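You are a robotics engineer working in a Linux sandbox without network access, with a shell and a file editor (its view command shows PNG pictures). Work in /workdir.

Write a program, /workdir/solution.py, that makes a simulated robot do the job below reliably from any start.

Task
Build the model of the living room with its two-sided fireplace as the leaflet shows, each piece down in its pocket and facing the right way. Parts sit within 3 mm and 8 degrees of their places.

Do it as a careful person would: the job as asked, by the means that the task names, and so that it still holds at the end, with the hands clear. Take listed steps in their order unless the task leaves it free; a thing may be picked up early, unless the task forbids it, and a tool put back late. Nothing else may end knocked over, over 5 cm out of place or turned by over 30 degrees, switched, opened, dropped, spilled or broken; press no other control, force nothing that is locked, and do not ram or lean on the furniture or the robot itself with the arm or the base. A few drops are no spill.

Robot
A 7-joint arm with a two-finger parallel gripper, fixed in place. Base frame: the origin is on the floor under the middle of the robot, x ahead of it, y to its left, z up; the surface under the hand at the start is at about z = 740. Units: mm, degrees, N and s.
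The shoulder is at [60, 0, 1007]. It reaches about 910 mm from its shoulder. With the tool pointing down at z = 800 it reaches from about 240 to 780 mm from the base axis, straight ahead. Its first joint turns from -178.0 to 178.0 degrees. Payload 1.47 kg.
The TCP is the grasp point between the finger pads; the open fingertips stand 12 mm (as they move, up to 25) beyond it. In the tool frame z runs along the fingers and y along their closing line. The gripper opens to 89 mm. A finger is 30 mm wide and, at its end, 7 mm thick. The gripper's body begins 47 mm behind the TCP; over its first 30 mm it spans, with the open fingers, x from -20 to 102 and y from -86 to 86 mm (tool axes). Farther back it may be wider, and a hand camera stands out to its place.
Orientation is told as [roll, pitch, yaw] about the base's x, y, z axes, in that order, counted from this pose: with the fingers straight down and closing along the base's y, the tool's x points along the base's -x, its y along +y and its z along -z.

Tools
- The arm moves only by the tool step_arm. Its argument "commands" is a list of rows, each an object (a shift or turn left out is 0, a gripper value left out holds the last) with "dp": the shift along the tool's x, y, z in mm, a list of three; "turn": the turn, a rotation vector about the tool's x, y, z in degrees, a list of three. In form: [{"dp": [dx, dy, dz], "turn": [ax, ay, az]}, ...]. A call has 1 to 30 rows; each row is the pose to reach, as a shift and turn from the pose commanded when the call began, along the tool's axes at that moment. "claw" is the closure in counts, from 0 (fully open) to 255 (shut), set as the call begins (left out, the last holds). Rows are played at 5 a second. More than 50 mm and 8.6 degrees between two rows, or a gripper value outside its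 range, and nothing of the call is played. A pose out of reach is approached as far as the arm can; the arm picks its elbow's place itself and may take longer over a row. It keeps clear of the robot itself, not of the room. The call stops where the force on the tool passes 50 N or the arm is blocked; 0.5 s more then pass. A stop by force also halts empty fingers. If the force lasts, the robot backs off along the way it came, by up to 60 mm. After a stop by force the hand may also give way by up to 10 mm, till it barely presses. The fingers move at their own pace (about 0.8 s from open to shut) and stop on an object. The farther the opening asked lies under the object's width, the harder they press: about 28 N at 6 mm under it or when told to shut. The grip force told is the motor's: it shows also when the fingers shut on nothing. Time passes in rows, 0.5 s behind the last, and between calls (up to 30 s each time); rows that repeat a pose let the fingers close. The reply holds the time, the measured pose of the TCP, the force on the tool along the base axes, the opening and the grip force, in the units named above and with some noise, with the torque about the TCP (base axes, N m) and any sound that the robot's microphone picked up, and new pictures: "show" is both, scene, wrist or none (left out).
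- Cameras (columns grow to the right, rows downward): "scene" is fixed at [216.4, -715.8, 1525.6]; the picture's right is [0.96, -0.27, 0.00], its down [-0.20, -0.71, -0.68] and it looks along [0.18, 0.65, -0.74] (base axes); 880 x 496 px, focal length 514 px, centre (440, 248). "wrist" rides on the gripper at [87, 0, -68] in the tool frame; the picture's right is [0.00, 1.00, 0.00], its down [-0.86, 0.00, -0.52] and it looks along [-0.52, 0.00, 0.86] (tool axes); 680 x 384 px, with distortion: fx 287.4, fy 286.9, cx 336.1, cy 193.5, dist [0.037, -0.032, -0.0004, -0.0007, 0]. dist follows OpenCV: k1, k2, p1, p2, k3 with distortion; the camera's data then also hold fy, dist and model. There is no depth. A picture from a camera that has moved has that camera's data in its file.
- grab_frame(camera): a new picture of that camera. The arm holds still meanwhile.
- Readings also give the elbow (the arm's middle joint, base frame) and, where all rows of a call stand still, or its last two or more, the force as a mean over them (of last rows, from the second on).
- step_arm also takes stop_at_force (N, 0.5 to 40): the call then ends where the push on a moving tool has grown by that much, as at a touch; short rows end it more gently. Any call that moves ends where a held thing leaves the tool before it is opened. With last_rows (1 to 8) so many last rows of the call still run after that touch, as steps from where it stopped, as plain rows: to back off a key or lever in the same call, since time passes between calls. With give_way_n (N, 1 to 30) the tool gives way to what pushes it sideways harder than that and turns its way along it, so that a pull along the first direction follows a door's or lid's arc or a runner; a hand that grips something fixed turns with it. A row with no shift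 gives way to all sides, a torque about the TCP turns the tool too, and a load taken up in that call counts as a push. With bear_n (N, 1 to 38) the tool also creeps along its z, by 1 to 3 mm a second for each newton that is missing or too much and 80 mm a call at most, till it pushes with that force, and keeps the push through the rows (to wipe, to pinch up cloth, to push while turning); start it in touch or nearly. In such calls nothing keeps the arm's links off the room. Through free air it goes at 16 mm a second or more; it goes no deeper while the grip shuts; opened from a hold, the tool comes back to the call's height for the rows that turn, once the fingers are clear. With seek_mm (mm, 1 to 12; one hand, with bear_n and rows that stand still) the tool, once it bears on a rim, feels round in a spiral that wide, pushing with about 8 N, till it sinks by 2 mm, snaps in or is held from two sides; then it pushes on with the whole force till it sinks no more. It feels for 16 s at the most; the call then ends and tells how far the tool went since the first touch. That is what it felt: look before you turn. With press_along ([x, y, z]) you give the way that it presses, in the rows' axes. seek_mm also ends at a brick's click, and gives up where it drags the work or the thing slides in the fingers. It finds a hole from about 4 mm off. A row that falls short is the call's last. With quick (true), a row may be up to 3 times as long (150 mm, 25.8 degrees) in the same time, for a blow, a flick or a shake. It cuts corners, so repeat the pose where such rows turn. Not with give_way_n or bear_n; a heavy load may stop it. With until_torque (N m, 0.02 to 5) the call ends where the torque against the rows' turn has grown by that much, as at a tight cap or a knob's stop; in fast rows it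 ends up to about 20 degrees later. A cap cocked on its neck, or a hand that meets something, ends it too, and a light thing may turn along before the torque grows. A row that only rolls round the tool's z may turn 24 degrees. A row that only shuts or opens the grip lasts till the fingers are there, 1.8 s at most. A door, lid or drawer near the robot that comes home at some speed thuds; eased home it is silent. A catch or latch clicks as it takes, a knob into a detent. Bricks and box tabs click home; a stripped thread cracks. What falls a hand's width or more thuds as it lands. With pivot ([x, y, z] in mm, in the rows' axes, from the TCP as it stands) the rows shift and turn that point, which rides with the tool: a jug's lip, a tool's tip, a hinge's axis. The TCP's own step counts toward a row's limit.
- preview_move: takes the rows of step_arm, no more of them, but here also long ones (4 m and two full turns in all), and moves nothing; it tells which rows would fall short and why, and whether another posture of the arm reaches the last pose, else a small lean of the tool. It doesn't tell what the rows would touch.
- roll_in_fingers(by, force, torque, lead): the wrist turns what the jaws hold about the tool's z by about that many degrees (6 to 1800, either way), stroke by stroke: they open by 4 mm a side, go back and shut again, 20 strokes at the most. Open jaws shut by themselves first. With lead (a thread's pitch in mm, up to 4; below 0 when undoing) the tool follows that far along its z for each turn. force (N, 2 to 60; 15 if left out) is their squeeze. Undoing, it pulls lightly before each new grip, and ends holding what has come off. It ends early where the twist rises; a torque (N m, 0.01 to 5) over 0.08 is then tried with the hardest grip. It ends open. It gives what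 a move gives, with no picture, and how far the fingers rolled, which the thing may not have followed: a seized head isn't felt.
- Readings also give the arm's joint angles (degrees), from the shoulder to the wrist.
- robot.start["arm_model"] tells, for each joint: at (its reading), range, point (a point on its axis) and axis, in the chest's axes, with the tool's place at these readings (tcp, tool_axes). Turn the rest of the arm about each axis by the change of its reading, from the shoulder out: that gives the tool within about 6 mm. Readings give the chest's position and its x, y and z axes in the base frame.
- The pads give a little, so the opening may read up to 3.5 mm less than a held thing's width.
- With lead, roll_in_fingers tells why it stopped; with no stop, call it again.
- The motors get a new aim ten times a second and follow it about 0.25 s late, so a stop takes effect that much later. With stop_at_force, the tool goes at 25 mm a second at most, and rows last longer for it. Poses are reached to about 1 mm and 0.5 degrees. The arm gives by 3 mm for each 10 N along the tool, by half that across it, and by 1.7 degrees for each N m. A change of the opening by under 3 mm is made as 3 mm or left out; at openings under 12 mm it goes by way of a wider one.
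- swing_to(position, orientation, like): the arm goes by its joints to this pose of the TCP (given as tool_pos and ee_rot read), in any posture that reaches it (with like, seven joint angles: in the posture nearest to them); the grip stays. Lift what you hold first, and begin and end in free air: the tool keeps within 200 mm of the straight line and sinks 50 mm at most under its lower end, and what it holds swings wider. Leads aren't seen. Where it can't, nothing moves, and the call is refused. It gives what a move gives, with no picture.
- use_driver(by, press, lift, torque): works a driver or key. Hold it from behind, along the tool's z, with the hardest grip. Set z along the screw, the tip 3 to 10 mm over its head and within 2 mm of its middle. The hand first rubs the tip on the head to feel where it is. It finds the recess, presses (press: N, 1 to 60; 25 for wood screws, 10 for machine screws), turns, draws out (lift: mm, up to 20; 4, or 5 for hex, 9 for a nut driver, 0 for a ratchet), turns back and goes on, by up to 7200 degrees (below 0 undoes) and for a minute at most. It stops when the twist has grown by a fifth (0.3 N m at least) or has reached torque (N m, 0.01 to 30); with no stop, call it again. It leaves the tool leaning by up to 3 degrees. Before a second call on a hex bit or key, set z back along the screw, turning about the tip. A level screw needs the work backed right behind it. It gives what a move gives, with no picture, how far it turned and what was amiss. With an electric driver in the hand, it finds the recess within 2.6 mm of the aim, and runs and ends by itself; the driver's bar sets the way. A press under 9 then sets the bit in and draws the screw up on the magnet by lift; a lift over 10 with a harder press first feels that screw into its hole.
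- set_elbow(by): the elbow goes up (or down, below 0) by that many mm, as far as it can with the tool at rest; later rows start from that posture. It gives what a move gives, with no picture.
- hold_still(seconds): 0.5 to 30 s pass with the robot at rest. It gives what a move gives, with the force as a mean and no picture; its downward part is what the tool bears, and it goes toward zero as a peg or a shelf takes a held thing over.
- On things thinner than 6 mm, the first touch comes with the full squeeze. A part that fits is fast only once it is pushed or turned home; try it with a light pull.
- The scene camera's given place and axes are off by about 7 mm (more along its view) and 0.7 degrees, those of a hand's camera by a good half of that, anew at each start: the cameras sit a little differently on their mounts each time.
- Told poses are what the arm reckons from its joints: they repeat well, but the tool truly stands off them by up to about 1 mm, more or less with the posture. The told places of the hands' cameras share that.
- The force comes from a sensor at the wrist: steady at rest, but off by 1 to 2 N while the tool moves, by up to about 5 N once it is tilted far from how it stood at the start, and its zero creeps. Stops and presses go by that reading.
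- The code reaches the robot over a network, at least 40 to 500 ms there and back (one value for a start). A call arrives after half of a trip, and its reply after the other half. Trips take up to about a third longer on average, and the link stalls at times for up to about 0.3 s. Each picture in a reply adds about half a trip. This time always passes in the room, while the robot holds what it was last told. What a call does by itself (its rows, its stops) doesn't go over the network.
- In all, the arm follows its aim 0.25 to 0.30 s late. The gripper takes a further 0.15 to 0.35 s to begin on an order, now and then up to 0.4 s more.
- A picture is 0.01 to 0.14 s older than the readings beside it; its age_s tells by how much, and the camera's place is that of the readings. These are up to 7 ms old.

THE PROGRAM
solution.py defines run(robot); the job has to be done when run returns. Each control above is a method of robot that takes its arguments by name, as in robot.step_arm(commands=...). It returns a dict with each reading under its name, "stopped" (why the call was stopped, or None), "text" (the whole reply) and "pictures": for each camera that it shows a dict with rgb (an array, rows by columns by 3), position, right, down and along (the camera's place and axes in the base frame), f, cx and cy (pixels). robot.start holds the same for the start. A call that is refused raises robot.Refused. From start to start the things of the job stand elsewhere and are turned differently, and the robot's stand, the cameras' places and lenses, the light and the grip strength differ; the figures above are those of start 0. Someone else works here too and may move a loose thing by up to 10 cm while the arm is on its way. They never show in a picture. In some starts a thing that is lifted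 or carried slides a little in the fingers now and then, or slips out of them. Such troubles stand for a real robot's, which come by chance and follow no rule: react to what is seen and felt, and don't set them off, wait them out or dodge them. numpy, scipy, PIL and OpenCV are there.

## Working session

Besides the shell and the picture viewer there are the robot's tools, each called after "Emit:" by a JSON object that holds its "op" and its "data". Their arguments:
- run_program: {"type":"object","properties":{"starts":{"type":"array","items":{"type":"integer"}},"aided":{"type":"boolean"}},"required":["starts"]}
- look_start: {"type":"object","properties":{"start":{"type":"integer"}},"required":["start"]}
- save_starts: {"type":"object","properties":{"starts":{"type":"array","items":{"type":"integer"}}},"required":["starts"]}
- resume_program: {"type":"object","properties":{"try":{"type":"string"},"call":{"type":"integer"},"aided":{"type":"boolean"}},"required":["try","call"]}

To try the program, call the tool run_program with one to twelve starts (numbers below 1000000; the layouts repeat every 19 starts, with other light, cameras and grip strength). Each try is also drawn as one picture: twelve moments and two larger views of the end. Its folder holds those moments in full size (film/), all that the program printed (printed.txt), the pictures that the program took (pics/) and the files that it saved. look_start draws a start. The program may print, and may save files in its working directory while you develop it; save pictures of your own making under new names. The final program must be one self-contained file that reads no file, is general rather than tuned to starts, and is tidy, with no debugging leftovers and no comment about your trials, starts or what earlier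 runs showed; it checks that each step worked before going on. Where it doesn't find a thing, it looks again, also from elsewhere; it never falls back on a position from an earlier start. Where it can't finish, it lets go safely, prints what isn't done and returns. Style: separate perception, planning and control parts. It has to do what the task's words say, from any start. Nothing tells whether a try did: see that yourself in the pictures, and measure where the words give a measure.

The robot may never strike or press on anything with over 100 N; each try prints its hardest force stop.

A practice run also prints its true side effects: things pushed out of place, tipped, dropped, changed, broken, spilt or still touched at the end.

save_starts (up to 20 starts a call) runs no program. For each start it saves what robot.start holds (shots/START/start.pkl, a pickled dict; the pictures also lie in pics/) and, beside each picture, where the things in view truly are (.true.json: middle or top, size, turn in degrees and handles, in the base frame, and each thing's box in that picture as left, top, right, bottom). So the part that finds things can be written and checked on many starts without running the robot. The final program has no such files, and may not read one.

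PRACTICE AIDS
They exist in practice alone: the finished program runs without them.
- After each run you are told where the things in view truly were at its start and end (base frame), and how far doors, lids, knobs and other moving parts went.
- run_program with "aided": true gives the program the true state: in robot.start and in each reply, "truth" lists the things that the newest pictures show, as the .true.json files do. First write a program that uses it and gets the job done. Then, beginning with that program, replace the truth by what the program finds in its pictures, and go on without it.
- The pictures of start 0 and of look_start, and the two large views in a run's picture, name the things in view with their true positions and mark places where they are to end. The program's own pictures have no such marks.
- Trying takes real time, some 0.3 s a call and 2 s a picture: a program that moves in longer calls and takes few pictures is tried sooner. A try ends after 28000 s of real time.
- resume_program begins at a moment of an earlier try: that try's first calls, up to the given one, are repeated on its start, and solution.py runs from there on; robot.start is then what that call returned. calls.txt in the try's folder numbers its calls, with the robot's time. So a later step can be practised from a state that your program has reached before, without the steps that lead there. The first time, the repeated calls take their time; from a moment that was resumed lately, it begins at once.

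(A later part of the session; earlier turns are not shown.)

```bash
cd /workdir && cat src/f_planning.py
```

```text
# ======================================================================================
# Planning: what is in the way, where to look from, and how to get there
# ======================================================================================

MAP_LOW, MAP_SIZE = np.array([-720, -380]), np.array([1440, 800])
MAX_LEAN = 58.0
MAX_ROLL = 190.0  # of the last joint, with what the elbow adds by swinging aside
FINGER_GAP = 5.0
MARGIN, CLEARANCE = 16, 16.0  # kept beside and above things on the way


def block_skin(block, step):
    """Points on those faces of a part of the hand that can look downward."""
    points = lattice(*[np.linspace(low, high, int(np.ceil((high - low) / step)) + 1) for low, high in block.T])
    return points[np.isclose(points[:, 0], block[0, 0]) | np.isclose(points, block[1])[:, [0, 2]].any(1)]


@cache
def hand_points(opening):
    """The hand's outline in the tool frame; the fingertips also as they stand once they have closed on a piece."""
    fingers, closed = finger_blocks(opening), finger_blocks(max(opening - 2 * FINGER_GAP - 2, 0))
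    fingers[:4, 1, 2] += closed[0, 1, 2] - fingers[0, 1, 2]
    return np.vstack([block_skin(block, 6) for block in fingers[:4]]
                     + [block_skin(block, 10) for block in (*fingers[4:], *BODY_BLOCKS)])


class Terrain:
    """The height of whatever stands on the table, on a millimetre map; what clears it can also be lifted."""

    def __init__(self, frame, bodies):
        self.to_map = shifted(inverse(frame), np.r_[0.5 - MAP_LOW, frame[2, 3]])
        x, y = np.meshgrid(*[low + np.arange(size) for low, size in zip(MAP_LOW, MAP_SIZE)], indexing="ij", sparse=True)
        behind = y - BACK_OF_WORKPLACE
        leaflet, heaps = behind * np.where(behind > 185, 10, 1.75), np.clip(3 * behind, 0, 130) * (np.abs(x) > 250)
        furniture = 600 * (np.abs(x) > 680)
        self.heights = (np.maximum(leaflet, heaps) + furniture + frame[2, 3]).astype(np.float32)
        self.add(bodies)

    def add(self, bodies):
        for body in bodies:
            points = body.points
            np.maximum.at(self.heights, self.cells(points), points[:, 2])
        self.heights = cv2.morphologyEx(self.heights, cv2.MORPH_CLOSE, np.ones((5, 5)))
        self.widened = {}

    def plus(self, body):
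        terrain = copy.copy(self)
        terrain.heights = self.heights.copy()
        terrain.add([body])
        return terrain

    def raised(self, height):
        terrain = copy.copy(self)
        terrain.heights, terrain.widened = np.maximum(self.heights, np.float32(height)), {}
        return terrain

    def cells(self, points):
        cells = np.clip(apply(self.to_map, points)[..., :2].astype(int), 0, MAP_SIZE - 1)
        return cells[..., 0], cells[..., 1]

    def heights_within(self, margin):
        """The map of the greatest height within the margin of each place."""
        if margin not in self.widened:
            kind = cv2.MORPH_ELLIPSE if margin < 10 else cv2.MORPH_RECT
            self.widened[margin] = cv2.dilate(self.heights, cv2.getStructuringElement(kind, (2 * margin + 1,) * 2))
        return self.widened[margin]

    def headroom(self, poses, points, *margins):
        """For each margin and pose, how far the points that ride with the pose stay above the terrain."""
        x, y, z = np.float32(self.to_map @ poses).transpose(1, 0, 2)[:3] @ np.float32(np.c_[points, np.ones(len(points))].T)
        rows, columns = (np.clip(values, 0, size - 1).astype(np.int32) for values, size in zip((x, y), MAP_SIZE))
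        cells = rows * MAP_SIZE[1] + columns
        return np.array([(z - self.heights_within(margin).take(cells)).min(1) for margin in margins])

    def room_round(self, places, free):
        """How far each place is from the nearest cell of the map that is not free."""
        return ndimage.distance_transform_edt(free[::2, ::2])[tuple(np.array(self.cells(places)) // 2)] * 2


def edge_hazard(table, places):
    """From 1 upward, how likely a piece that falls at these places is to go over the table's edge or under the leaflet."""
    return 1 + ((apply(inverse(table), places)[:, 1] - 25) / 100) ** 4


def parking_spots(workplace, terrain, shape, count):
    """Level, free places for the shape, with as much room round them as can be had and well within reach."""
    places = apply(workplace.table, lattice(np.arange(-520, 521, 8), np.arange(-124, 141, 8), [0]))
    places[:, 2] = workplace.ground(places)
    level = terrain.room_round(places, cv2.morphologyEx(terrain.heights, cv2.MORPH_GRADIENT, np.ones((3, 3))) < 2)
    open_round = terrain.room_round(places, terrain.heights < workplace.table[2, 3] + PLATE_SIZE[2] + 2)
    merit = (np.minimum(level - shape.radius, 25) + 0.5 * np.minimum(open_round, 150)
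             - 0.15 * np.abs(np.linalg.norm(places[:, :2], axis=1) - 500) - 8 * edge_hazard(workplace.table, places))
    taken = workplace.plate.covers(places) | (terrain.heights[terrain.cells(places)] > places[:, 2] + 2)
    merit[taken | (level < np.linalg.norm(shape.high[:2]) + 6)] = -np.inf
    spots = []
    while len(spots) < count and np.isfinite(merit.max()):
        spots.append(places[merit.argmax()])
        merit[np.linalg.norm(places - spots[-1], axis=1) < 150] = -np.inf
    return spots


def milestones(corners):
    return np.r_[0, np.cumsum(np.linalg.norm(np.diff(corners, axis=0), axis=1) + 1e-6)]


def along(corners, shares):
    """The places at these shares of the way through the corners."""
    marks = milestones(corners)
    return np.transpose([np.interp(shares * marks[-1], marks, values) for values in np.transpose(corners)])


def glide(start, goal, step=40.0, about=0.0, via=(), via_leans=()):
    """Poses on the straight way to the goal, short enough for rows; the hand yaws by roughly the given angle."""
    (yaw, lean), (end_yaw, end_lean) = split_turn(start[:3, :3]), split_turn(goal[:3, :3])
    spin, places, leans = about + wrap(end_yaw - yaw - about), [start[:3, 3], *via, goal[:3, 3]], [lean, *via_leans, end_lean]
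    count = int(max(milestones(places)[-1] / step, (abs(spin) + 1.1 * milestones(leans)[-1]) / 7.8)) + 1
    shares, poses = np.arange(1, count + 1) / count, np.tile(np.eye(4), (count, 1, 1))
    poses[:, :3, :3], poses[:, :3, 3] = hand_turn(yaw + shares * spin, along(leans, shares)), along(places, shares)
    return list(poses)


def at_height(pose, height):
    return shifted(pose, UP * (height - pose[2, 3]))


class Navigator:
    """Finds reachable, free hand poses and the ways between them."""

    def __init__(self, kinematics, table):
        self.kinematics, self.table = kinematics, table
        self.waypoints = apply(table, lattice(np.arange(-420, 421, 70), np.arange(-125, 116, 60), [0]))

    def reaches(self, path, roll):
        """Whether the arm can follow the path when its last joint starts from that angle."""
        joints, reached = self.kinematics.solve(path)
        joints[:, 6] = np.unwrap(np.r_[roll, joints[:, 6]], period=360)[1:]
        return reached.all() and np.all(np.abs(joints[:, 6]) < MAX_ROLL) and np.all(np.abs(np.diff(joints, axis=0)) < 35)

    def ways(self, terrain, start, goal, spin, points, laden, via_leans):
        """Ways that clear the terrain, straight or by a waypoint: low, short and, if laden, far from the edge first."""
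        ends, options = np.array([start[:3, 3], goal[:3, 3]]), []
        waypoints = self.waypoints * [1, 1, 0] + UP * ends[:, 2].mean()
        detours = np.linalg.norm(waypoints[:, None] - ends, axis=2).sum(1) - np.linalg.norm(ends[1] - ends[0])
        for via in [[]] + [[waypoint] for waypoint in waypoints[np.argsort(detours)[:36 if laden else 8]]]:
            way = np.array([start] + glide(start, goal, 20 if laden else 32, spin, via, via_leans))
            needed = way[:, 2, 3] + np.maximum(CLEARANCE - terrain.headroom(way, points, MARGIN)[0], 0)
            needed = np.where(needed > way[:, 2, 3], needed, 0)
            needed = np.maximum(ndimage.maximum_filter1d(needed, 3), way[:, 2, 3])
            way[:, 2, 3] = np.minimum(np.maximum.accumulate(needed), np.maximum.accumulate(needed[::-1])[::-1])
            hazard = (way[:, 2, 3] - self.table[2, 3]) ** 2 * (edge_hazard(self.table, way[:, :3, 3]) if laden else 1)
            options.append(((milestones(way[:, :2, 3])[-1] + 150) * hazard.mean(), way))
        return [way for _, way in sorted(options, key=itemgetter(0))]

    def route(self, terrain, start, roll, goal, points, laden):
        """The best way that the arm can take, if need be with the hand upright in between; None if there is none."""
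        first, last = self.kinematics.solve([start, goal])[0]
        spin = (last[0] - first[0]) - (last[6] - roll - wrap(first[6] - roll))
        for via_leans in ([], [0 * UP]):
            for way in self.ways(terrain, start, goal, spin, points, laden, via_leans):
                path = [pose for a, b in itertools.pairwise([start, *way, goal]) for pose in glide(a, b, 26 if laden else 42)]
                if self.reaches(path, roll):
                    return path
        return None

    def viewpoint(self, terrain, camera, target, eye, preferred_yaw=None):
        """The hand pose, leaning as little as it can, that puts the camera at the eye, facing the target."""
        along = unit(target - eye)
        right = unit(np.cross(along, direction(45) + UP))
        poses = np.array([make_pose(eye, np.c_[right, np.cross(along, right), along] @ turn(UP * roll)) @ inverse(camera)
                          for roll in range(0, 360, 12)])
        cost = angle_between(poses[:, :3, 2], -UP)
        joints, usable = self.kinematics.solve(poses)
        usable &= (cost < MAX_LEAN) & (np.abs(joints[:, 6]) < 160) & (joints[:, 3] > 45)
        usable &= terrain.headroom(poses, hand_points(FULL_OPENING), MARGIN)[0] > CLEARANCE
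        if preferred_yaw is not None:
            cost += 0.1 * np.abs(wrap(heading(-poses[:, :3, 0].T) - preferred_yaw))
        return poses[np.where(usable, cost, np.inf).argmin()] if usable.any() else None

    def tour(self, terrain, camera, frame, stations, start):
        """Viewpoints, in a handy order, for rows of target x and y, bearing, angle from the vertical and distance."""
        poses = []
        for x, y, bearing, slant, distance in stations:
            target, bearing = apply(frame, [x, y, 22]), bearing + heading(frame[:3, 0])
            for swerve, share in ((0, 1), (20, 1), (-20, 1), (0, 0.6), (45, 0.8), (-45, 0.8)):
                angle = np.radians(slant * share)
                eye = target + distance * (np.sin(angle) * direction(bearing + swerve) + np.cos(angle) * UP)
                pose = self.viewpoint(terrain, camera, target, eye, bearing + 180)
                if pose is not None:
                    poses.append(pose)
                    break
        wrist = self.kinematics.solve([start] + poses)[0][:, 6]
        return [poses[i] for i in np.argsort(wrist[1:] * -np.sign(wrist[0]))]
```

```bash
cd /workdir && cat src/h_control.py
```

```text
# ======================================================================================
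# Control: the arm
# ======================================================================================


class Setback(Exception):
    """A step went wrong in a way that a fresh look and a new try may mend."""


class Arm:
    """Plays planned poses on the robot and keeps its latest reading."""

    def __init__(self, robot):
        self.robot, self.reading = robot, robot.start
        self.shut, self.load = False, 0.0  # whether the fingers press, and the width of the piece that they hold
        self.cramped = False  # whether it has fallen short of a pose since it was last in a good posture

    @property
    def pose(self):
        return tool_pose(self.reading)

    @property
    def opening(self):
        return self.reading["gripper_width"]

    @property
    def roll(self):
        return self.reading["joint angles"][6]

    def call(self, control, **arguments):
        try:
            self.reading = control(**arguments)
        except self.robot.Refused as refusal:
            raise Setback(f"a move was refused ({refusal})") from refusal

    def play(self, poses, look=False, **options):
        """One call of step_arm; True if nothing stopped it."""
        steps = inverse(self.pose) @ np.array(poses)
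        rows = [{"dp": step[:3, 3].tolist(), "turn": turn_vector(step[:3, :3]).tolist()} for step in steps]
        self.call(self.robot.step_arm, commands=rows, show="wrist" if look else "none", **options)
        stopped = self.reading["stopped"] or ""
        self.cramped |= "blocked" in stopped
        if self.load and (self.opening < self.load - 3 or "left the tool" in stopped):
            self.load = 0.0
            raise Setback("the piece slipped in the fingers or out of them")
        return not stopped

    def raise_elbow(self):
        self.call(self.robot.set_elbow, by=250)

    def limber_up(self):
        """Turns the wrist away from its limit and raises the elbow."""
        self.follow(glide(self.pose, nudged(self.pose, np.r_[0, 0, 0, np.clip(self.roll, -75, 75) * UP])))
        self.raise_elbow()

    def swing(self, goal, joints):
        """Rises to the goal's height, goes toward it as far as it can, and takes up the posture there."""
        self.creep(at_height(self.pose, goal[2, 3]), 5, 8)
        self.follow(glide(self.pose, make_pose(goal[:3, 3], self.pose[:3, :3]), step=20))
        orientation = Rotation.from_matrix(goal[:3, :3] @ HAND_DOWN).as_euler("xyz", degrees=True)
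        self.cramped = False
        self.call(self.robot.swing_to, position=goal[:3, 3].tolist(), orientation=orientation.tolist(), like=joints.tolist())

    def follow(self, path, look=False, **options):
        """Along the path, in as many calls as it needs, with a picture at the end if wanted."""
        path = list(path) + [path[-1]] * (3 if look else 1)
        while path:
            turned = Rotation.from_matrix(np.array(path)[:30, :3, :3] @ self.pose[:3, :3].T).magnitude()
            count = int(np.argmax(np.r_[turned > np.radians(165), True]))
            count -= 4 * (0 < len(path) - count < 4)
            if not self.play(path[:count], look and count == len(path), **options):
                return False
            if np.abs(twist_between(self.pose, path[count - 1]) / [8, 8, 8, 3, 3, 3]).max() > 1:
                self.cramped = True
                return False
            path = path[count:]
        return True

    def creep(self, goal, step, force, look=False):
        """Straight to the goal in rows of that length; False if a touch ended the move."""
        return self.follow(glide(self.pose, goal, step=step), look, stop_at_force=force)

    def align(self, goal):
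        """Takes out what is left between the pose and a goal close by, as far as the arm's smallest step allows."""
        for _ in range(3):
            if np.all(np.abs(twist_between(self.pose, goal)) < [0.5, 0.5, 1.5, 0.5, 0.5, 0.35]):
                break
            self.follow(glide(self.pose, goal, step=5))

    def ease_in(self):
        """Pushes lightly downward and gives way sideways, so that a rim's bevel guides the piece; then eases off."""
        self.play([self.pose] * 12, bear_n=5, give_way_n=1, press_along=(self.pose[:3, :3].T @ -UP).tolist())
        self.play([shifted(self.pose, UP * np.clip(self.reading["force"][2] / 2.5 - 0.5, 0, 2))])

    def grip(self):
        self.shut = True
        self.play([self.pose] * 4, look=True, claw=255)

    def open(self, opening):
        self.shut, self.load = False, 0.0
        self.play([self.pose] * 4, claw=claw_for(opening))

    def let_go(self, floor):
        """Lowers whatever the fingers still hold till it rests, opens them a little, and rises."""
        self.load = 0.0
        self.play([self.pose] * 3)
        if self.shut and self.opening > 2:
            self.creep(at_height(self.pose, floor + tip_length(self.opening)), 2, 2.5)
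            self.open(opening_for(self.opening))
        self.shut = False
        self.creep(shifted(self.pose, 60 * UP), 5, 8)


def claw_for(opening):
    return int(round(255 * (1 - opening / FULL_OPENING)))


# ======================================================================================
# Control: looking round
# ======================================================================================

# Rows of target x and y on the table, bearing, angle from the vertical and distance of the camera.
PLATE_STATIONS = [(-100, -45, 0, 31, 250), (100, 45, 0, 31, 250), (100, -45, 180, 31, 250), (-100, 45, 180, 31, 250),
                  (0, 0, 90, 31, 260), (0, 0, 270, 31, 260), (0, 0, 45, 4, 250), (0, 0, 225, 4, 250),
                  (0, 0, 170, 52, 280), (0, 0, 330, 52, 280)]
# The places to look at, from the plate's middle and in its axes.
TRAY_PLACES = {-1: (-345, -10), 1: (345, -10)}
PLATE_PLACE = (0, -10)
OUTER_PLACES = [(-430, -10), (430, -10)]
TALLEST_LOOSE = max((shape.high - shape.low).max() for shape in SHAPES.values()) + TRAY_FLOOR


def stations_round(x, y, turned, distance):
    return [(x, y, bearing + turned, 31, distance) for bearing in range(0, 360, 60)] + [(x, y, turned, 3, distance + 10)]


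class Scout:
    """Moves the camera round and keeps the knowledge of the workplace up to date."""

    def __init__(self, arm):
        self.arm, self.mount, self.gain = arm, np.eye(4), 1.0
        self.workplace = self.navigator = None
        self.kinematics = Kinematics(arm.reading)
        self.camera = inverse(arm.pose) @ self.view().pose
        self.bearings = itertools.count(0, 25)
        self.unfound = []  # the kinds that the latest survey did not find

    def view(self):
        return View(self.arm.reading, mount=self.mount, gain=self.gain)

    def terrain(self, *without):
        return Terrain(self.workplace.table, self.workplace.bodies(*without))

    def fly(self, goal, opening):
        """Takes the empty hand to the goal, if it can over all that may stand about unseen, and takes a picture."""
        self.mind_posture()
        terrain, points = self.terrain(), hand_points(max(opening, opening_for(self.arm.opening - 2 * FINGER_GAP)))
        for option in (terrain.raised(self.workplace.table[2, 3] + TALLEST_LOOSE), terrain):
            if path := self.navigator.route(option, self.arm.pose, self.arm.roll, goal, points, laden=False):
                return self.arm.follow(path, look=True, claw=claw_for(opening))
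        return False

    def mind_posture(self):
        """Brings the arm back to the posture that all plans assume, if it has strayed from it."""
        arm, bearing = self.arm, np.clip(heading(self.arm.pose[:3, 3]), -60, 60)
        sideways = abs(arm.reading["joint angles"][2])  # how far the elbow has swung aside
        if arm.cramped or sideways > 80 or not self.navigator.reaches([arm.pose], arm.roll):
            goal = make_pose(430 * direction(bearing) + (self.workplace.table[2, 3] + 260) * UP, hand_turn(bearing + 180))
            arm.swing(goal, self.kinematics.solve([goal])[0][0])
        elif sideways > 45:
            arm.raise_elbow()

    def visit(self, stations):
        """Readings with pictures from those of the stations that the arm can get to."""
        terrain = self.terrain().raised(self.workplace.table[2, 3] + TALLEST_LOOSE)
        tour = self.navigator.tour(terrain, self.camera, self.workplace.table, stations, self.arm.pose)
        return [self.arm.reading for pose in tour if self.fly(pose, FULL_OPENING)]

    def lay_out(self, plate):
        table = flat_pose(*plate[:2, 3], plate[2, 3] - PLATE_SIZE[2], heading(plate[:3, 0]))
        self.workplace = Workplace(table, Body(PLATE, plate, "plate"))
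        self.navigator = Navigator(self.kinematics, table)

    def find_plate(self):
        """Finds the plate from afar, then measures it, and with it the camera's mount and colours, from close by."""
        views = [View(self.arm.reading, "scene"), self.view()]
        centre = np.array([450, 0, TABLE_HEIGHT + PLATE_SIZE[2]])
        self.arm.limber_up()
        for _ in range(3):
            plate, _ = search_plate(views, centre, 520, np.arange(0, 360, 4), 5)
            plate, _ = search_plate(views, plate[:3, 3], 30, heading(plate[:3, 0]) + np.arange(-4, 4, 0.5), 2.5)
            self.lay_out(plate)
            readings = self.visit(PLATE_STATIONS)
            if calibration := calibrate([View(reading) for reading in readings], plate):
                self.mount, plate = calibration
                self.gain = white_balance([View(reading, mount=self.mount) for reading in readings], plate)
                self.camera = self.camera @ self.mount
                note("cal", mount=self.mount, gain=self.gain, plate=plate)  # DEBUG
                return self.lay_out(plate)
            views += [View(reading) for reading in readings]
        raise Setback("the plate was not found")

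    def views_of(self, place, distance=320):
        """Views from all round a place on the table, each time from new bearings."""
        readings = self.visit(stations_round(*place, next(self.bearings), distance))
        if len(readings) < 3:
            raise Setback("the camera could not be brought round the place")
        return [View(reading, mount=self.mount, gain=self.gain) for reading in readings]

    def take_stock(self, seen):
        """Brings the workplace up to date by the views of some places."""
        workplace = self.workplace
        patches = [(views, workplace.table @ flat_pose(*place, 0)) for place, views in seen.items()]
        for views, frame in patches:
            note("stock", frame=frame, loose=[(b.kind, b.pose) for b in workplace.loose], built=[(LEAFLET.index(s), b.pose) for s, b in workplace.built.items()], trays=[b.pose for b in workplace.trays], plate=workplace.plate.pose, table=workplace.table, tools=[v.tool for v in views], missing=workplace.missing())  # DEBUG
            workplace.review(views, frame)
        workplace.search(patches)
        note("searched", missing=workplace.missing())  # DEBUG

    def survey(self):
        """Finds the trays and the pieces in and beside them, and looks elsewhere while some are still missing."""
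        workplace = self.workplace
        seen = {place: self.views_of(place) for place in TRAY_PLACES.values()}
        trays = [find_tray(seen[place], workplace.table, side) for side, place in TRAY_PLACES.items()]
        workplace.trays = list(filter(None, trays))
        self.take_stock(seen)
        for place in (PLATE_PLACE, *OUTER_PLACES):
            if workplace.missing():
                self.inspect(place)
        self.unfound = workplace.missing()

    def inspect(self, place):
        self.take_stock({place: self.views_of(place, 280)})

    def look_about(self):
        """Looks round where the hand is, and farther if that leaves a piece missing."""
        self.inspect(tuple(np.clip(apply(inverse(self.workplace.table), self.arm.pose[:3, 3])[:2], [-420, -110], [420, 50])))
        if Counter(self.workplace.missing()) - Counter(self.unfound):
            self.survey()


# ======================================================================================
# Control: taking a piece and putting it down
# ======================================================================================

# Where, beside the place as it is seen, the piece is offered to it in turn.
OFFERS = [0 * UP] * 2 + [1.7 * direction(angle) for angle in (0, 180, 60, 240, 120, 300)]


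class Handler:
    """Carries out one transfer, checking by sight and touch as it goes."""

    def __init__(self, scout, planner, transfer):
        self.scout, self.arm, self.workplace = scout, scout.arm, scout.workplace
        self.planner, self.transfer, self.piece = planner, transfer, transfer.piece
        self.opening, self.grip = opening_for(transfer.width), inverse(transfer.grasp)
        self.terrain, self.imprint, self.askew = planner.terrain, None, False

    @property
    def others(self):
        return self.workplace.bodies(self.piece)

    @property
    def load_points(self):
        """The outline of the hand and the piece; if that has turned in the fingers, all the room that it may take."""
        points = Body(self.piece.shape, self.grip).points
        if self.askew:
            points = np.vstack([(points + slide * UP) @ turn([0, swing, 0])
                                for slide in (0, 20) for swing in range(-90, 91, 10)])
        return np.vstack([hand_points(self.opening), points[thinned(points, 4)]])

    @staticmethod
    def above(terrain, tool, points, least):
        """The pose over the given one at which the points clear the terrain round them."""
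        return shifted(tool, UP * max(least, CLEARANCE + 1 - terrain.headroom(tool[None], points, MARGIN)[0, 0]))

    def sight_piece(self, views, least_credit):
        """Refits the piece where it stands, and gives the pose from which to grip it."""
        piece = self.piece
        before = piece.pose  # DEBUG
        piece.pose = fit_pose(piece.shape, piece.pose, views, self.others, [2, 2, 0.3, 0.1, 0.1, 2], (6, 4, 3, 2, 2))
        note("sight", kind=piece.kind, pose=piece.pose, moved=twist_between(before, piece.pose), credit=credit(piece, views[-1:], self.others))  # DEBUG
        if credit(piece, views[-1:], self.others) < least_credit:
            raise Setback("the piece is not where it was")
        return nearest_twin(piece.shape, piece.pose, self.transfer.source) @ self.transfer.grasp

    def take(self, check_neighbours):
        piece, planned = self.piece, self.transfer.source @ self.transfer.grasp
        hover = self.above(self.terrain.plus(piece), planned, hand_points(self.opening), 60)
        if not self.scout.fly(hover, self.opening):
            raise Setback("the way to the piece is not free")
        views = [self.scout.view()]
        tool = self.sight_piece(views, DOUBTFUL)
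        neighbours = [other for other in self.workplace.loose if other is not piece]
        if check_neighbours and any(self.workplace.shows_gone(other, views) for other in neighbours):
            raise Setback("another piece has been moved")
        self.arm.align(at_height(tool, hover[2, 3]))
        if not self.arm.creep(shifted(tool, 4 * UP), 5, 4, look=True):
            raise Setback("the fingers met something")
        tool = self.sight_piece(views + [self.scout.view()], DOUBTFUL / 3)
        if not self.arm.creep(tool, 1, 3):
            note("floor")  # DEBUG
            self.arm.follow([shifted(self.arm.pose, UP)])
        self.arm.grip()
        if not -4.5 < self.arm.opening - self.transfer.width < 2.5:
            raise Setback("the fingers did not close on the piece")
        self.arm.load, view = self.arm.opening, self.scout.view()
        self.imprint = Imprint(piece.shape, nearest_twin(piece.shape, piece.pose, self.transfer.source), view, self.others)
        self.grip = inverse(view.tool) @ self.imprint.pose_in(view)
        note("closed", kind=piece.kind, width=self.arm.opening, want=self.transfer.width, grip=self.grip, seen=nearest_twin(piece.shape, piece.pose, self.transfer.source), off=twist_between(inverse(self.transfer.grasp), self.grip), marks=self.imprint.marks.count)  # DEBUG
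        if not self.arm.creep(shifted(self.arm.pose, 12 * UP), 3, 8):
            raise Setback("the piece is caught")

    def sight_grip(self):
        """Refits the piece in the fingers, or notes that it has shifted too far for that."""
        view = self.scout.view()
        share = self.imprint.follow(view)
        self.askew |= share < 0.33
        if not self.askew:
            self.grip = inverse(view.tool) @ self.imprint.pose_in(view)
        self.piece.pose = view.tool @ self.grip
        note("grip", kind=self.piece.kind, grip=self.grip, share=share, width=self.arm.opening)  # DEBUG

    def carry(self, target, least):
        """Brings the piece, low and slowly, to stand over the target, and gives the height of the tool there."""
        hover = self.above(self.terrain, target @ inverse(self.grip), self.load_points, least)
        path = self.scout.navigator.route(self.terrain, self.arm.pose, self.arm.roll, hover, self.load_points, laden=True)
        if not path or not self.arm.follow(path, look=True):
            raise Setback("the way with the piece is not free")
        return hover[2, 3]

    def tool_for(self, target):
        """The tool's pose that puts the piece, as it is held now, at the target."""
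        tool = nearest_twin(self.piece.shape, target, self.piece.pose) @ inverse(self.grip)
        if self.terrain.headroom(tool[None], hand_points(self.opening), 0)[0, 0] < 0:
            raise Setback("there is no room for the hand as it holds the piece now")
        return tool

    def sight_place(self, step):
        """Refits the piece, the plate and what is to bear the piece, and gives the tool's pose for the place."""
        workplace, view = self.workplace, self.scout.view()
        self.sight_grip()
        if self.askew:
            raise Setback("the piece has turned in the fingers")
        plate, support = workplace.plate, workplace.support(step)
        before = workplace.place(step)  # DEBUG
        frame = make_pose(workplace.place(step)[:3, 3])
        pose = fit_pose(PLATE, plate.pose, [view], workplace.pieces(), [1, 1, 0.5, 0.1, 0.1, 0.5], (5, 3, 2, 2), frame)
        note("plate", support=edge_support(PLATE, pose, [view], workplace.pieces()))  # DEBUG
        if edge_support(PLATE, pose, [view], workplace.pieces())[0] < 0.35:
            raise Setback("the plate is not where it was")
        workplace.move_plate(pose)
        if support is not plate:
            freedom = [0.4, 0.4, 0.05, 0.02, 0.02, 0.7]
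            support.pose = fit_pose(support.shape, support.pose, [view], workplace.bodies(support), freedom, (3, 2, 2))
        note("place", plate=plate.pose, place=workplace.place(step), moved=twist_between(before, workplace.place(step)), support=edge_support(support.shape, support.pose, [view], workplace.bodies(support)))  # DEBUG
        return self.tool_for(workplace.place(step))

    def sinks_in(self, step, tool, offset):
        """Lowers the piece from just over the rim; True if it went all the way down."""
        self.arm.align(shifted(tool, offset + (step.depth + 2.5) * UP))
        err = twist_between(tool, self.arm.pose)  # DEBUG
        self.arm.creep(shifted(tool, offset - 6 * UP), 0.8, 2.5)
        first = self.arm.pose[2, 3] - tool[2, 3]  # DEBUG
        height = np.inf
        while tool[2, 3] + 1.2 < self.arm.pose[2, 3] < height - 2:
            height = self.arm.pose[2, 3]
            self.arm.ease_in()
        note("insert", kind=step.kind, first=first, left=self.arm.pose[2, 3] - tool[2, 3], err=err, force=self.arm.reading["force"])  # DEBUG
        return self.arm.pose[2, 3] - tool[2, 3] < min(step.depth - 2.6, 2.4)

    def insert(self, step):
        workplace = self.workplace
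        height = self.carry(self.transfer.target, step.depth + 20)
        tool = self.sight_place(step)
        self.arm.align(at_height(tool, height))
        for offset in OFFERS:
            if not self.arm.creep(shifted(tool, (step.depth + 3) * UP), 4, 4, look=True):
                self.arm.follow([shifted(self.arm.pose, 4 * UP)], look=True)
            tool = self.sight_place(step)
            if self.sinks_in(step, tool, offset):
                break
            self.arm.follow([at_height(self.arm.pose, tool[2, 3] + step.depth + 3)])
        else:
            raise Setback("the piece does not go in")
        self.release(workplace.place(step))
        workplace.loose.remove(self.piece)
        workplace.built[step] = self.piece
        if workplace.shows_unseated(step, [self.scout.view()]):
            raise Setback("the piece does not seem to sit in its place")

    def set_down(self, target):
        height = self.carry(target, 25)
        self.sight_grip()
        tool = self.tool_for(target)
        self.arm.align(at_height(tool, height))
        self.arm.creep(shifted(tool, 4 * UP), 1.5 if self.askew else 4, 3)
        self.arm.creep(shifted(tool, -6 * UP), 0.8, 2)
        self.release(target)
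        piece, views = self.piece, [self.scout.view()]
        piece.pose = fit_pose(piece.shape, piece.pose, views, self.others, [2, 2, 0.1, 0.1, 0.1, 3], (6, 4, 3, 2, 2))
        if credit(piece, views, self.others) < DOUBTFUL:
            raise Setback("the piece did not stay as it was put")

    def release(self, target):
        """Opens the fingers, lifts the hand clear and takes a picture."""
        self.piece.pose = nearest_twin(self.piece.shape, target, self.piece.pose)
        self.arm.open(self.opening)
        clear = self.above(self.terrain.plus(self.piece), self.arm.pose, hand_points(self.opening), 45)
        if not self.arm.creep(clear, 5, 6, look=True):
            raise Setback("the fingers met something as they rose")

    def retreat(self):
        """Gets rid of the piece as gently as can be, and leaves it to be found anew."""
        if self.arm.load:
            with suppress(Setback):
                self.arm.creep(self.above(self.terrain, self.arm.pose, self.load_points, 12), 3, 8, look=True)
                self.sight_grip()
                spot = self.planner.put_by(inverse(self.grip), self.transfer.width)
                self.set_down(self.transfer.source if spot is None else spot)
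        if self.piece in self.workplace.loose:
            self.workplace.loose.remove(self.piece)
        self.arm.let_go(self.workplace.ground(self.arm.pose[:3, 3]))

    def carry_out(self, check_neighbours):
        try:
            self.take(check_neighbours)
            if self.transfer.step:
                self.insert(self.transfer.step)
            else:
                self.set_down(self.transfer.target)
        except Setback:
            self.retreat()
            raise


# ======================================================================================
# Control: the job
# ======================================================================================

TRIES_PER_STEP = 14


class Builder:
    """Works through the leaflet, and looks afresh whenever something goes wrong."""

    def __init__(self, robot):
        self.scout = Scout(Arm(robot))
        self.shunned = []  # poses of the tool that have not led to a good grip
        self.just_looked = False

    def planner(self, piece, ignored=()):
        return GraspPlanner(self.scout.kinematics, self.scout.camera, self.scout.workplace, self.shunned, piece, ignored)

    def open_steps(self):
        workplace = self.scout.workplace
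        return [step for step in LEAFLET if not workplace or step not in workplace.built]

    def advance(self, step):
        """Makes the next transfer for the step; surveys the table anew if none can be planned."""
        workplace = self.scout.workplace
        transfer = next_transfer(self.planner, workplace, step)
        if not transfer:
            note("setback", why="no transfer " + step.kind)  # DEBUG
            self.just_looked = True
            return self.scout.survey()
        note("plan", kind=transfer.piece.kind, cost=transfer.cost, total=transfer.total, final=bool(transfer.step), width=transfer.width, lean=angle_between((transfer.source @ transfer.grasp)[:3, 2], -UP), grasp=transfer.grasp, source=transfer.source, target=transfer.target)  # DEBUG
        workplace.loosen(transfer.piece)
        try:
            Handler(self.scout, self.planner(transfer.piece), transfer).carry_out(check_neighbours=not self.just_looked)
            self.just_looked = False
        except Setback as setback:
            print(f"{transfer.piece.kind}: {setback}; looking again")
            note("setback", why=transfer.piece.kind + ": " + str(setback))  # DEBUG
            self.shunned.append(transfer.source @ transfer.grasp)
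            self.just_looked = True
            self.scout.look_about()

    def build(self):
        self.scout.find_plate()
        tries = Counter()
        while steps := self.open_steps():
            tries[steps[0]] += 1
            if tries[steps[0]] > TRIES_PER_STEP:
                raise Setback(f"the {steps[0].kind} could not be brought to its place")
            try:
                self.advance(steps[0])
                if not self.open_steps():
                    self.scout.inspect(PLATE_PLACE)
            except Setback as setback:
                print(f"A look failed: {setback}")


def run(robot):
    builder = Builder(robot)
    try:
        builder.build()
        print("The model is built.")
    except Setback as setback:
        print(f"Stopped: {setback}. Not in place: {', '.join(step.kind for step in builder.open_steps())}.")
```

```bash
cd /workdir && cat src/g_grasping.py src/c_robot.py
```

```text
# ======================================================================================
# Planning: how to hold a piece, and by which moves to bring it to its place
# ======================================================================================

PAD_WIDTH, PAD_LENGTH, JAW_DEPTH = 30, 39, 45
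NOTHING = -999.0


def thickness_maps(shape, axes):
    """The shape's two outer faces along the middle one of the axes, on a millimetre grid round its middle."""
    half = np.abs(axes.T) @ (shape.high - shape.middle)
    grids = [np.arange(-np.ceil(h) - 1, np.ceil(h) + 1, step) + step / 2 for h, step in zip(half, (1, 0.5, 1))]
    solid = (shape.material_at(shape.middle + lattice(*grids) @ axes.T) != AIR).reshape([len(g) for g in grids])
    faces = [np.where(solid, side * grids[1][:, None] + 0.25, NOTHING).max(1) for side in (1, -1)]
    return np.stack(faces, -1).astype(np.float32), np.array([grids[0][0], grids[2][0]])


def pad_fits(shape, axes, faces, corner, swing):
    """The grasps with the hand swung so far about its closing line, rated by where the pads touch."""
    hand = axes @ turn([0, swing, 0])
    mass, depths = (shape.centre_of_mass - shape.middle) @ hand, (shape.edges.point - shape.middle) @ hand[:, 2]
    deepest = min(depths.max() - 2, depths.min() + JAW_DEPTH)
    tips = lattice(mass[0] + np.arange(-24, 25, 6), [0], np.arange(deepest, depths.min() + 3, -2.5))
    pad = lattice(spread(-PAD_WIDTH / 2, PAD_WIDTH / 2, 1), [0], spread(-JAW_DEPTH, 0, 1))
    between = sample(faces, ((tips[:, None] + pad) @ turn([0, swing, 0]).T)[..., [2, 0]] - corner[::-1], cv2.INTER_NEAREST)
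    outer = between.max(1)
    touch = (between > outer[:, None] - 0.9).all(-1) & (pad[:, 2] > -PAD_LENGTH)
    width, area = outer.sum(1), np.maximum(touch.sum(1), 1)
    centre = touch @ pad / area[:, None]
    spreads = np.sqrt(np.maximum(touch @ pad ** 2 / area[:, None] - centre ** 2, 0.01))[:, [0, 2]]
    tips[:, 1] = (outer[:, 0] - outer[:, 1]) / 2
    narrow = 10 / np.linalg.norm(spreads, axis=1) + 3 / spreads.min(1)
    lopsided = np.linalg.norm((tips + centre - mass) * [1, 0.7, 0.3], axis=1) / 10
    at_pad_edge = (centre[:, 0] / 7) ** 2 + (3 / np.minimum(centre[:, 2], -0.5)) ** 2 + (centre[:, 2] / 30) ** 2
    cost = narrow + lopsided + at_pad_edge
    good = (width > 3) & (width < FULL_OPENING - 2 * FINGER_GAP) & (area > 15) & (cost < 12)
    places = shape.middle + (tips[good] - UP * tip_length(width[good])[:, None]) @ hand.T
    poses = [make_pose(place, hand @ turn(UP * flip)) for place in places for flip in (0, 180)]
    return Samples(pose=np.reshape(poses, (-1, 4, 4)), width=np.repeat(width[good], 2), cost=np.repeat(cost[good], 2))


@cache
def grasps(shape, from_above):
    """Ways to hold the shape: the tool's pose in its axes, the width held, and a cost for a weak hold."""
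    found, swings = [], range(135, 226, 15) if from_above else range(0, 360, 15)
    for axes in (np.eye(3), turn(UP * 90), turn([90, 0, 0]))[:3 - from_above]:
        if shape.folds or abs(axes[0, 1]) < 0.5:
            faces, corner = thickness_maps(shape, axes)
            found += [pad_fits(shape, axes, faces, corner, swing) for swing in swings]
    return Samples.joined(found)


def twins(shape, pose):
    """The poses in which the shape looks the same; for a round one, some of them."""
    if shape.folds:
        return np.array([pose @ flat_pose(0, 0, 0, 360 / shape.folds * i) for i in range(shape.folds)])
    if abs(pose[2, 2]) < 0.9:
        return np.array([pose @ flat_pose(0, 0, 0, heading(pose[2, :2]))])
    return np.array([pose @ flat_pose(0, 0, 0, spin) for spin in range(0, 360, 18)])


def opening_for(width):
    return min(2 * round(width / 2 + FINGER_GAP), FULL_OPENING)


def lean_cost(tools):
    return (angle_between(tools[..., :3, 2], -UP) / 32) ** 2


@dataclass
class Transfer:
    """One move of a piece: the tool's pose in its axes, the width held, and its poses before and after."""

    piece: Body
    grasp: np.ndarray
    width: float
    source: np.ndarray
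    target: np.ndarray
    cost: float
    remainder: float = 0.0  # the cost of the moves that have to follow
    step: Step = None  # the step that it completes, if any

    @property
    def total(self):
        return self.cost + self.remainder


def cheapest(transfers):
    return min((t for t in transfers if t and np.isfinite(t.total)), key=lambda transfer: transfer.total, default=None)


def first_of(transfers):
    return next(filter(None, transfers), None)


class GraspPlanner:
    """Chooses the grasps that bring one piece to a pose, setting it down in between if need be."""

    def __init__(self, kinematics, camera, workplace, shunned, piece, ignored):
        self.kinematics, self.camera, self.workplace, self.shunned = kinematics, camera, workplace, shunned
        self.piece, self.shape = piece, piece.shape
        self.terrain = Terrain(workplace.table, workplace.bodies(piece, *ignored))

    def room_costs(self, pose, tools, widths):
        """What speaks against the hand at each of these poses, round the piece at its pose, for lack of room."""
        costs, openings = np.empty(len(tools)), np.array([opening_for(width) for width in widths])
        with_piece = self.terrain.plus(Body(self.shape, pose))
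        for opening in np.unique(openings):
            points, these = hand_points(opening), np.flatnonzero(openings == opening)
            for rows in np.array_split(these, len(these) // 200 + 1):
                room = self.terrain.headroom(tools[rows], points, 2, 4, 7, 12)
                tight = [2, 0.8, 0.3] @ (room[1:] < 1.5) + 1.5 * np.exp((1.5 - room[0].clip(0)) / 2)
                costs[rows] = np.where(with_piece.headroom(tools[rows], points, 2)[0] > 1.5, tight, np.inf)
        eyes = (tools @ self.camera)[:, :3, 3]
        sights = eyes[:, None] + (apply(pose, self.shape.middle) - eyes)[:, None] * np.linspace(0.1, 0.9, 17)[:, None]
        return costs + 2 * (sights[..., 2] < self.terrain.heights[self.terrain.cells(sights)]).any(1)

    def reach_costs(self, tools):
        """What speaks against the arm's posture at these poses and above them."""
        _, kinds, kind_of = np.unique(np.round(tools[:, :3] * [20, 20, 20, 0.08]), True, True, axis=0)
        joints, reached = self.kinematics.solve(tools[kinds])
        reached_above = [self.kinematics.solve([shifted(tool, rise * UP) for tool in tools[kinds]])[1] for rise in (70, 120)]
        wrists = self.kinematics.forward(joints)[1][:, 5]
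        reached &= wrists[:, 2] > self.terrain.heights_within(WRIST_RADIUS)[self.terrain.cells(wrists)] + WRIST_RADIUS
        elbow, _, wrist, roll = np.abs(joints[:, 3:]).T
        costs = 2 * (42 / elbow) ** 6 + (15 / wrist) ** 2 + (roll / 160) ** 6 + 8 * (roll > 162) + 4 * ~reached_above[1]
        return np.where(reached & reached_above[0], costs, np.inf)[kind_of.ravel()]

    def rate(self, pose, options):
        """For each grasp, its least cost with the piece so placed, and the twin of the pose that gives it."""
        poses = twins(self.shape, pose)
        tools = poses[:, None] @ options.pose
        usable = (np.abs(tools[..., 2, 1]) < 0.65) & (angle_between(tools[..., :3, 2], -UP) < MAX_LEAN + 5)
        costs = np.where(usable, lean_cost(tools) + 8 * tools[..., 2, 1] ** 2, np.inf)
        for failed in self.shunned:
            costs += 3 * (np.linalg.norm((tools - failed)[..., :3, :] * [1, 1, 1, 0.03], axis=(-2, -1)) < 0.6)
        if usable.any():
            costs[usable] += self.room_costs(pose, tools[usable], np.broadcast_to(options.width, usable.shape)[usable])
        usable = np.isfinite(costs)
        if usable.any():
            costs[usable] += self.reach_costs(tools[usable])
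        return Samples(cost=costs.min(0), pose=poses[costs.argmin(0)])

    def link(self, options, source, target, remainder=0.0):
        costs = options.cost + source.cost + target.cost
        best = costs.argmin()
        return Transfer(self.piece, options.pose[best], options.width[best], source.pose[best], target.pose[best],
                        costs[best], remainder)

    def direct(self, target):
        """The cheapest single transfer of the upright piece, or None."""
        source, options = self.piece.pose, grasps(self.shape, True)
        bound = options.cost + sum(lean_cost(twins(self.shape, pose)[0] @ options.pose) for pose in (source, target))
        order, best = np.argsort(bound), None
        for first in range(0, len(order), 80):
            if best and best.cost < bound[order[first]] + 1:
                break
            some = options.where(order[first:first + 80])
            best = cheapest([self.link(some, self.rate(source, some), self.rate(target, some)), best])
        return best

    def stops(self, rests, terrain):
        """Poses in which the piece may be set down on the way."""
        spots = parking_spots(self.workplace, terrain, self.shape, 2)
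        return [flat_pose(*spot, yaw + heading(spot) + 45 * count) @ rest
                for rest in rests for count, spot in enumerate(spots)
                for yaw in (range(0, 360, 90) if self.shape.folds or not upright(rest) else [0])]

    def indirect(self, target, rests):
        """The first transfer of the cheapest chain by way of such rests; the last starts from an upright one."""
        options = grasps(self.shape, all(upright(pose) for pose in (self.piece.pose, *rests)))
        start, goal = self.rate(self.piece.pose, options), self.rate(target, options)
        stops = self.stops(rests, self.terrain)
        if not stops or np.isinf(start.cost.min() + goal.cost.min()):
            return None
        rated = [self.rate(pose, options) for pose in stops]
        onward = np.array([self.link(options, stop, goal).cost + 3 if upright(pose) else np.inf
                           for pose, stop in zip(stops, rated)])
        hops = np.array([[(options.cost + a.cost + b.cost).min() + 3 for b in rated] for a in rated])
        for _ in range(2):
            onward = np.minimum(onward, (hops + onward).min(1))
        return cheapest(self.link(options, start, stop, remainder) for stop, remainder in zip(rated, onward))

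    def toward(self, step):
        """The next transfer on the piece's way to the step's place, or None."""
        target = self.workplace.place(step)
        best = self.direct(target) if upright(self.piece.pose) else None
        if best:
            best.step = step
        for rests, enough in ((self.shape.rests[:1], 14), (self.shape.rests, 30)):
            if not best or best.total > enough:
                best = cheapest([best, self.indirect(target, rests)])
        return best

    def aside(self):
        """A transfer to a free spot at some distance, or None."""
        standing = upright(self.piece.pose)
        stops = self.stops(self.shape.rests[:1 if standing else None], self.terrain.plus(self.piece))
        options = grasps(self.shape, standing)
        start = self.rate(self.piece.pose, options)
        return cheapest(self.link(options, start, self.rate(stop, options), 4 * (not upright(stop))) for stop in stops)

    def put_by(self, grasp, width):
        """A free pose for the piece that is already so held, or None."""
        options = Samples(pose=grasp[None], width=np.array([width]), cost=np.zeros(1))
        rated = [self.rate(stop, options) for stop in self.stops(self.shape.rests[:1], self.terrain)]
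        transfer = cheapest(self.link(options, stop, stop) for stop in rated)
        return transfer and transfer.target


def next_transfer(planner, workplace, step):
    """What to move next: strays off the plate, then the step's own piece, or else a piece that hems these in."""
    placed = Body(SHAPES[step.kind], workplace.place(step))
    strays = [piece for piece in sorted(workplace.loose, key=lambda piece: -piece.middle[2])
              if piece is workplace.hemmed_in or workplace.plate.covers(piece.middle) or piece.stands_over(placed)]
    candidates = [piece for piece in workplace.loose if piece.kind == step.kind and set(strays) <= {piece}]

    def useful(ignored):
        return (cheapest(planner(piece, ignored).toward(step) for piece in candidates)
                or first_of(planner(piece, ignored).aside() for piece in strays))

    best = useful([])
    if best or not (candidates or strays):
        return best
    crowded = np.array([body.middle for body in strays or (placed, *candidates)])
    movable = workplace.loose + [piece for built, piece in workplace.built.items() if not workplace.burdens(built)]
    distances = {piece: np.linalg.norm(crowded - piece.middle, axis=1).min()
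                 for piece in movable if piece not in strays + candidates}
    neighbours = sorted((piece for piece in distances if distances[piece] < 150),
                        key=lambda piece: (piece not in workplace.loose, distances[piece]))
    for count in range(1, len(neighbours) + 1):
        if freed := useful(neighbours[:count]):
            workplace.hemmed_in = freed.piece
            return first_of(planner(piece).aside() for piece in reversed(neighbours[:count]))
    return None


# ======================================================================================
# The robot's body: hand outline and arm kinematics
# ======================================================================================

FULL_OPENING = 88.8
WRIST_RADIUS = 70
HAND_DOWN = np.diag([-1.0, 1.0, -1.0])


def tool_pose(reading):
    return make_pose(reading["tool_pos"], Rotation.from_euler("xyz", reading["ee_rot"], degrees=True).as_matrix() @ HAND_DOWN)


def tip_length(opening):
    """How far the fingertips stand beyond the TCP; their links swing them forward as they close."""
    return np.sqrt(55.0 ** 2 - (opening / 2 - 8.9) ** 2) - 30.0


def finger_blocks(opening):
    """Both fingers and their links as boxes in the tool frame: rows of (low corner, high corner)."""
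    # Half width, thickness from the pad's face outward, and the span back from the tip.
    sections = [(15.5, 0, 7, 0, 42), (11, 7, 12.5, 9, 42), (14, 0, 17, 38, 56), (14, -5, 12, 56, 75),
                (7, 17, 30, 47, 85), (7, 30, 44, 58, 90)]
    tip, blocks = tip_length(opening), []
    for (half, inner, outer, near, far), side in itertools.product(sections, (1, -1)):
        y = sorted(side * (opening / 2 + np.array([inner, outer])))
        blocks.append([(-half, y[0], tip - far), (half, y[1], tip - near)])
    return np.array(blocks)


BODY_BLOCKS = np.array([[(-30, -53, -90), (30, 53, -47)], [(-58, -53, -150), (38, 53, -80)],
                        [(72, -17, -100), (110, 17, -62)], [(30, -8, -135), (90, 8, -85)],
                        [(-45, -55, -195), (45, 55, -150)]], float)


class Kinematics:
    """Forward and inverse kinematics, for many poses at a time."""

    def __init__(self, start):
        model, chest = start["arm_model"], np.array(start["chest position"])
        self.reference = np.array(model["at"])
        self.limits = np.array(model["range"]) + [6, -6]
        self.limits[3, 0] = 30  # short of the stretched elbow
        self.limits[4:6] = [(-120, 120), (8, 170)]  # short of the straight wrist, where it would have to flip
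        self.points, self.axes = np.array(model["point"]) + chest, unit(model["axis"])
        self.home = make_pose(np.array(model["tcp"]) + chest, tool_pose(start)[:3, :3])
        self.shoulder = self.points[1]

    def forward(self, joints):
        """The tool poses, and each joint's point and axis, for rows of joint angles."""
        chain, points, axes = np.tile(np.eye(4), (len(joints), 1, 1)), [], []
        for point, axis, angle in zip(self.points, self.axes, np.radians(joints - self.reference).T):
            points.append(chain[:, :3, :3] @ point + chain[:, :3, 3])
            axes.append(chain[:, :3, :3] @ axis)
            cross = np.cross(np.eye(3), axis)
            link = np.tile(np.eye(4), (len(joints), 1, 1))
            link[:, :3, :3] += np.sin(angle)[:, None, None] * cross + (1 - np.cos(angle))[:, None, None] * cross @ cross
            link[:, :3, 3] = point - link[:, :3, :3] @ point
            chain = chain @ link
        return chain @ self.home, np.stack(points, 1), np.stack(axes, 1)

    def solve(self, poses):
        """Joint angles with the elbow up for the poses, and which of the poses they reach."""
        poses = np.array(poses)
        bearing = heading((poses[:, :3, 3] - self.shoulder).T)
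        joints = np.tile([0.0, 15, 0, 95, 0, 65, 0], (len(poses), 1))
        joints[:, 0] = bearing
        joints[:, 6] = wrap(bearing - np.array([split_turn(pose[:3, :3])[0] for pose in poses]) + 180)
        for _ in range(22):
            reached, points, axes = self.forward(joints)
            error = np.c_[(poses - reached)[:, :3, 3] / 300,
                          np.radians(turn_vector(poses[:, :3, :3] @ reached[:, :3, :3].transpose(0, 2, 1)))]
            jacobian = np.concatenate([np.cross(axes, reached[:, None, :3, 3] - points) / 300, axes], 2)
            jacobian[:, 2] = 0
            step = np.linalg.solve(jacobian @ jacobian.transpose(0, 2, 1) + 3e-4 * np.eye(7), jacobian @ error[..., None])
            step = np.degrees(step[..., 0])
            joints += step * np.minimum(1, 25 / np.maximum(np.abs(step).max(1, keepdims=True), 1e-9))
            joints[:, 6] = wrap(joints[:, 6])
            joints[:, :6] = np.clip(joints[:, :6], *self.limits[:6].T)
        return joints, np.linalg.norm(error, axis=1) < 2e-3


def lean_of(rotation):
    """The shortest turn that takes the hand from straight down to where it points."""
    axis = np.cross(-UP, rotation[:, 2])
    return unit(axis) * angle_between(-UP, rotation[:, 2])


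def split_turn(rotation):
    """The hand's orientation as a yaw about the vertical, followed by a lean."""
    lean = lean_of(rotation)
    return heading(-(turn(-lean) @ rotation)[:, 0]), lean


def hand_turn(yaw, lean=(0, 0, 0)):
    return turn(lean) @ turn(np.multiply.outer(yaw, UP)) @ HAND_DOWN
```

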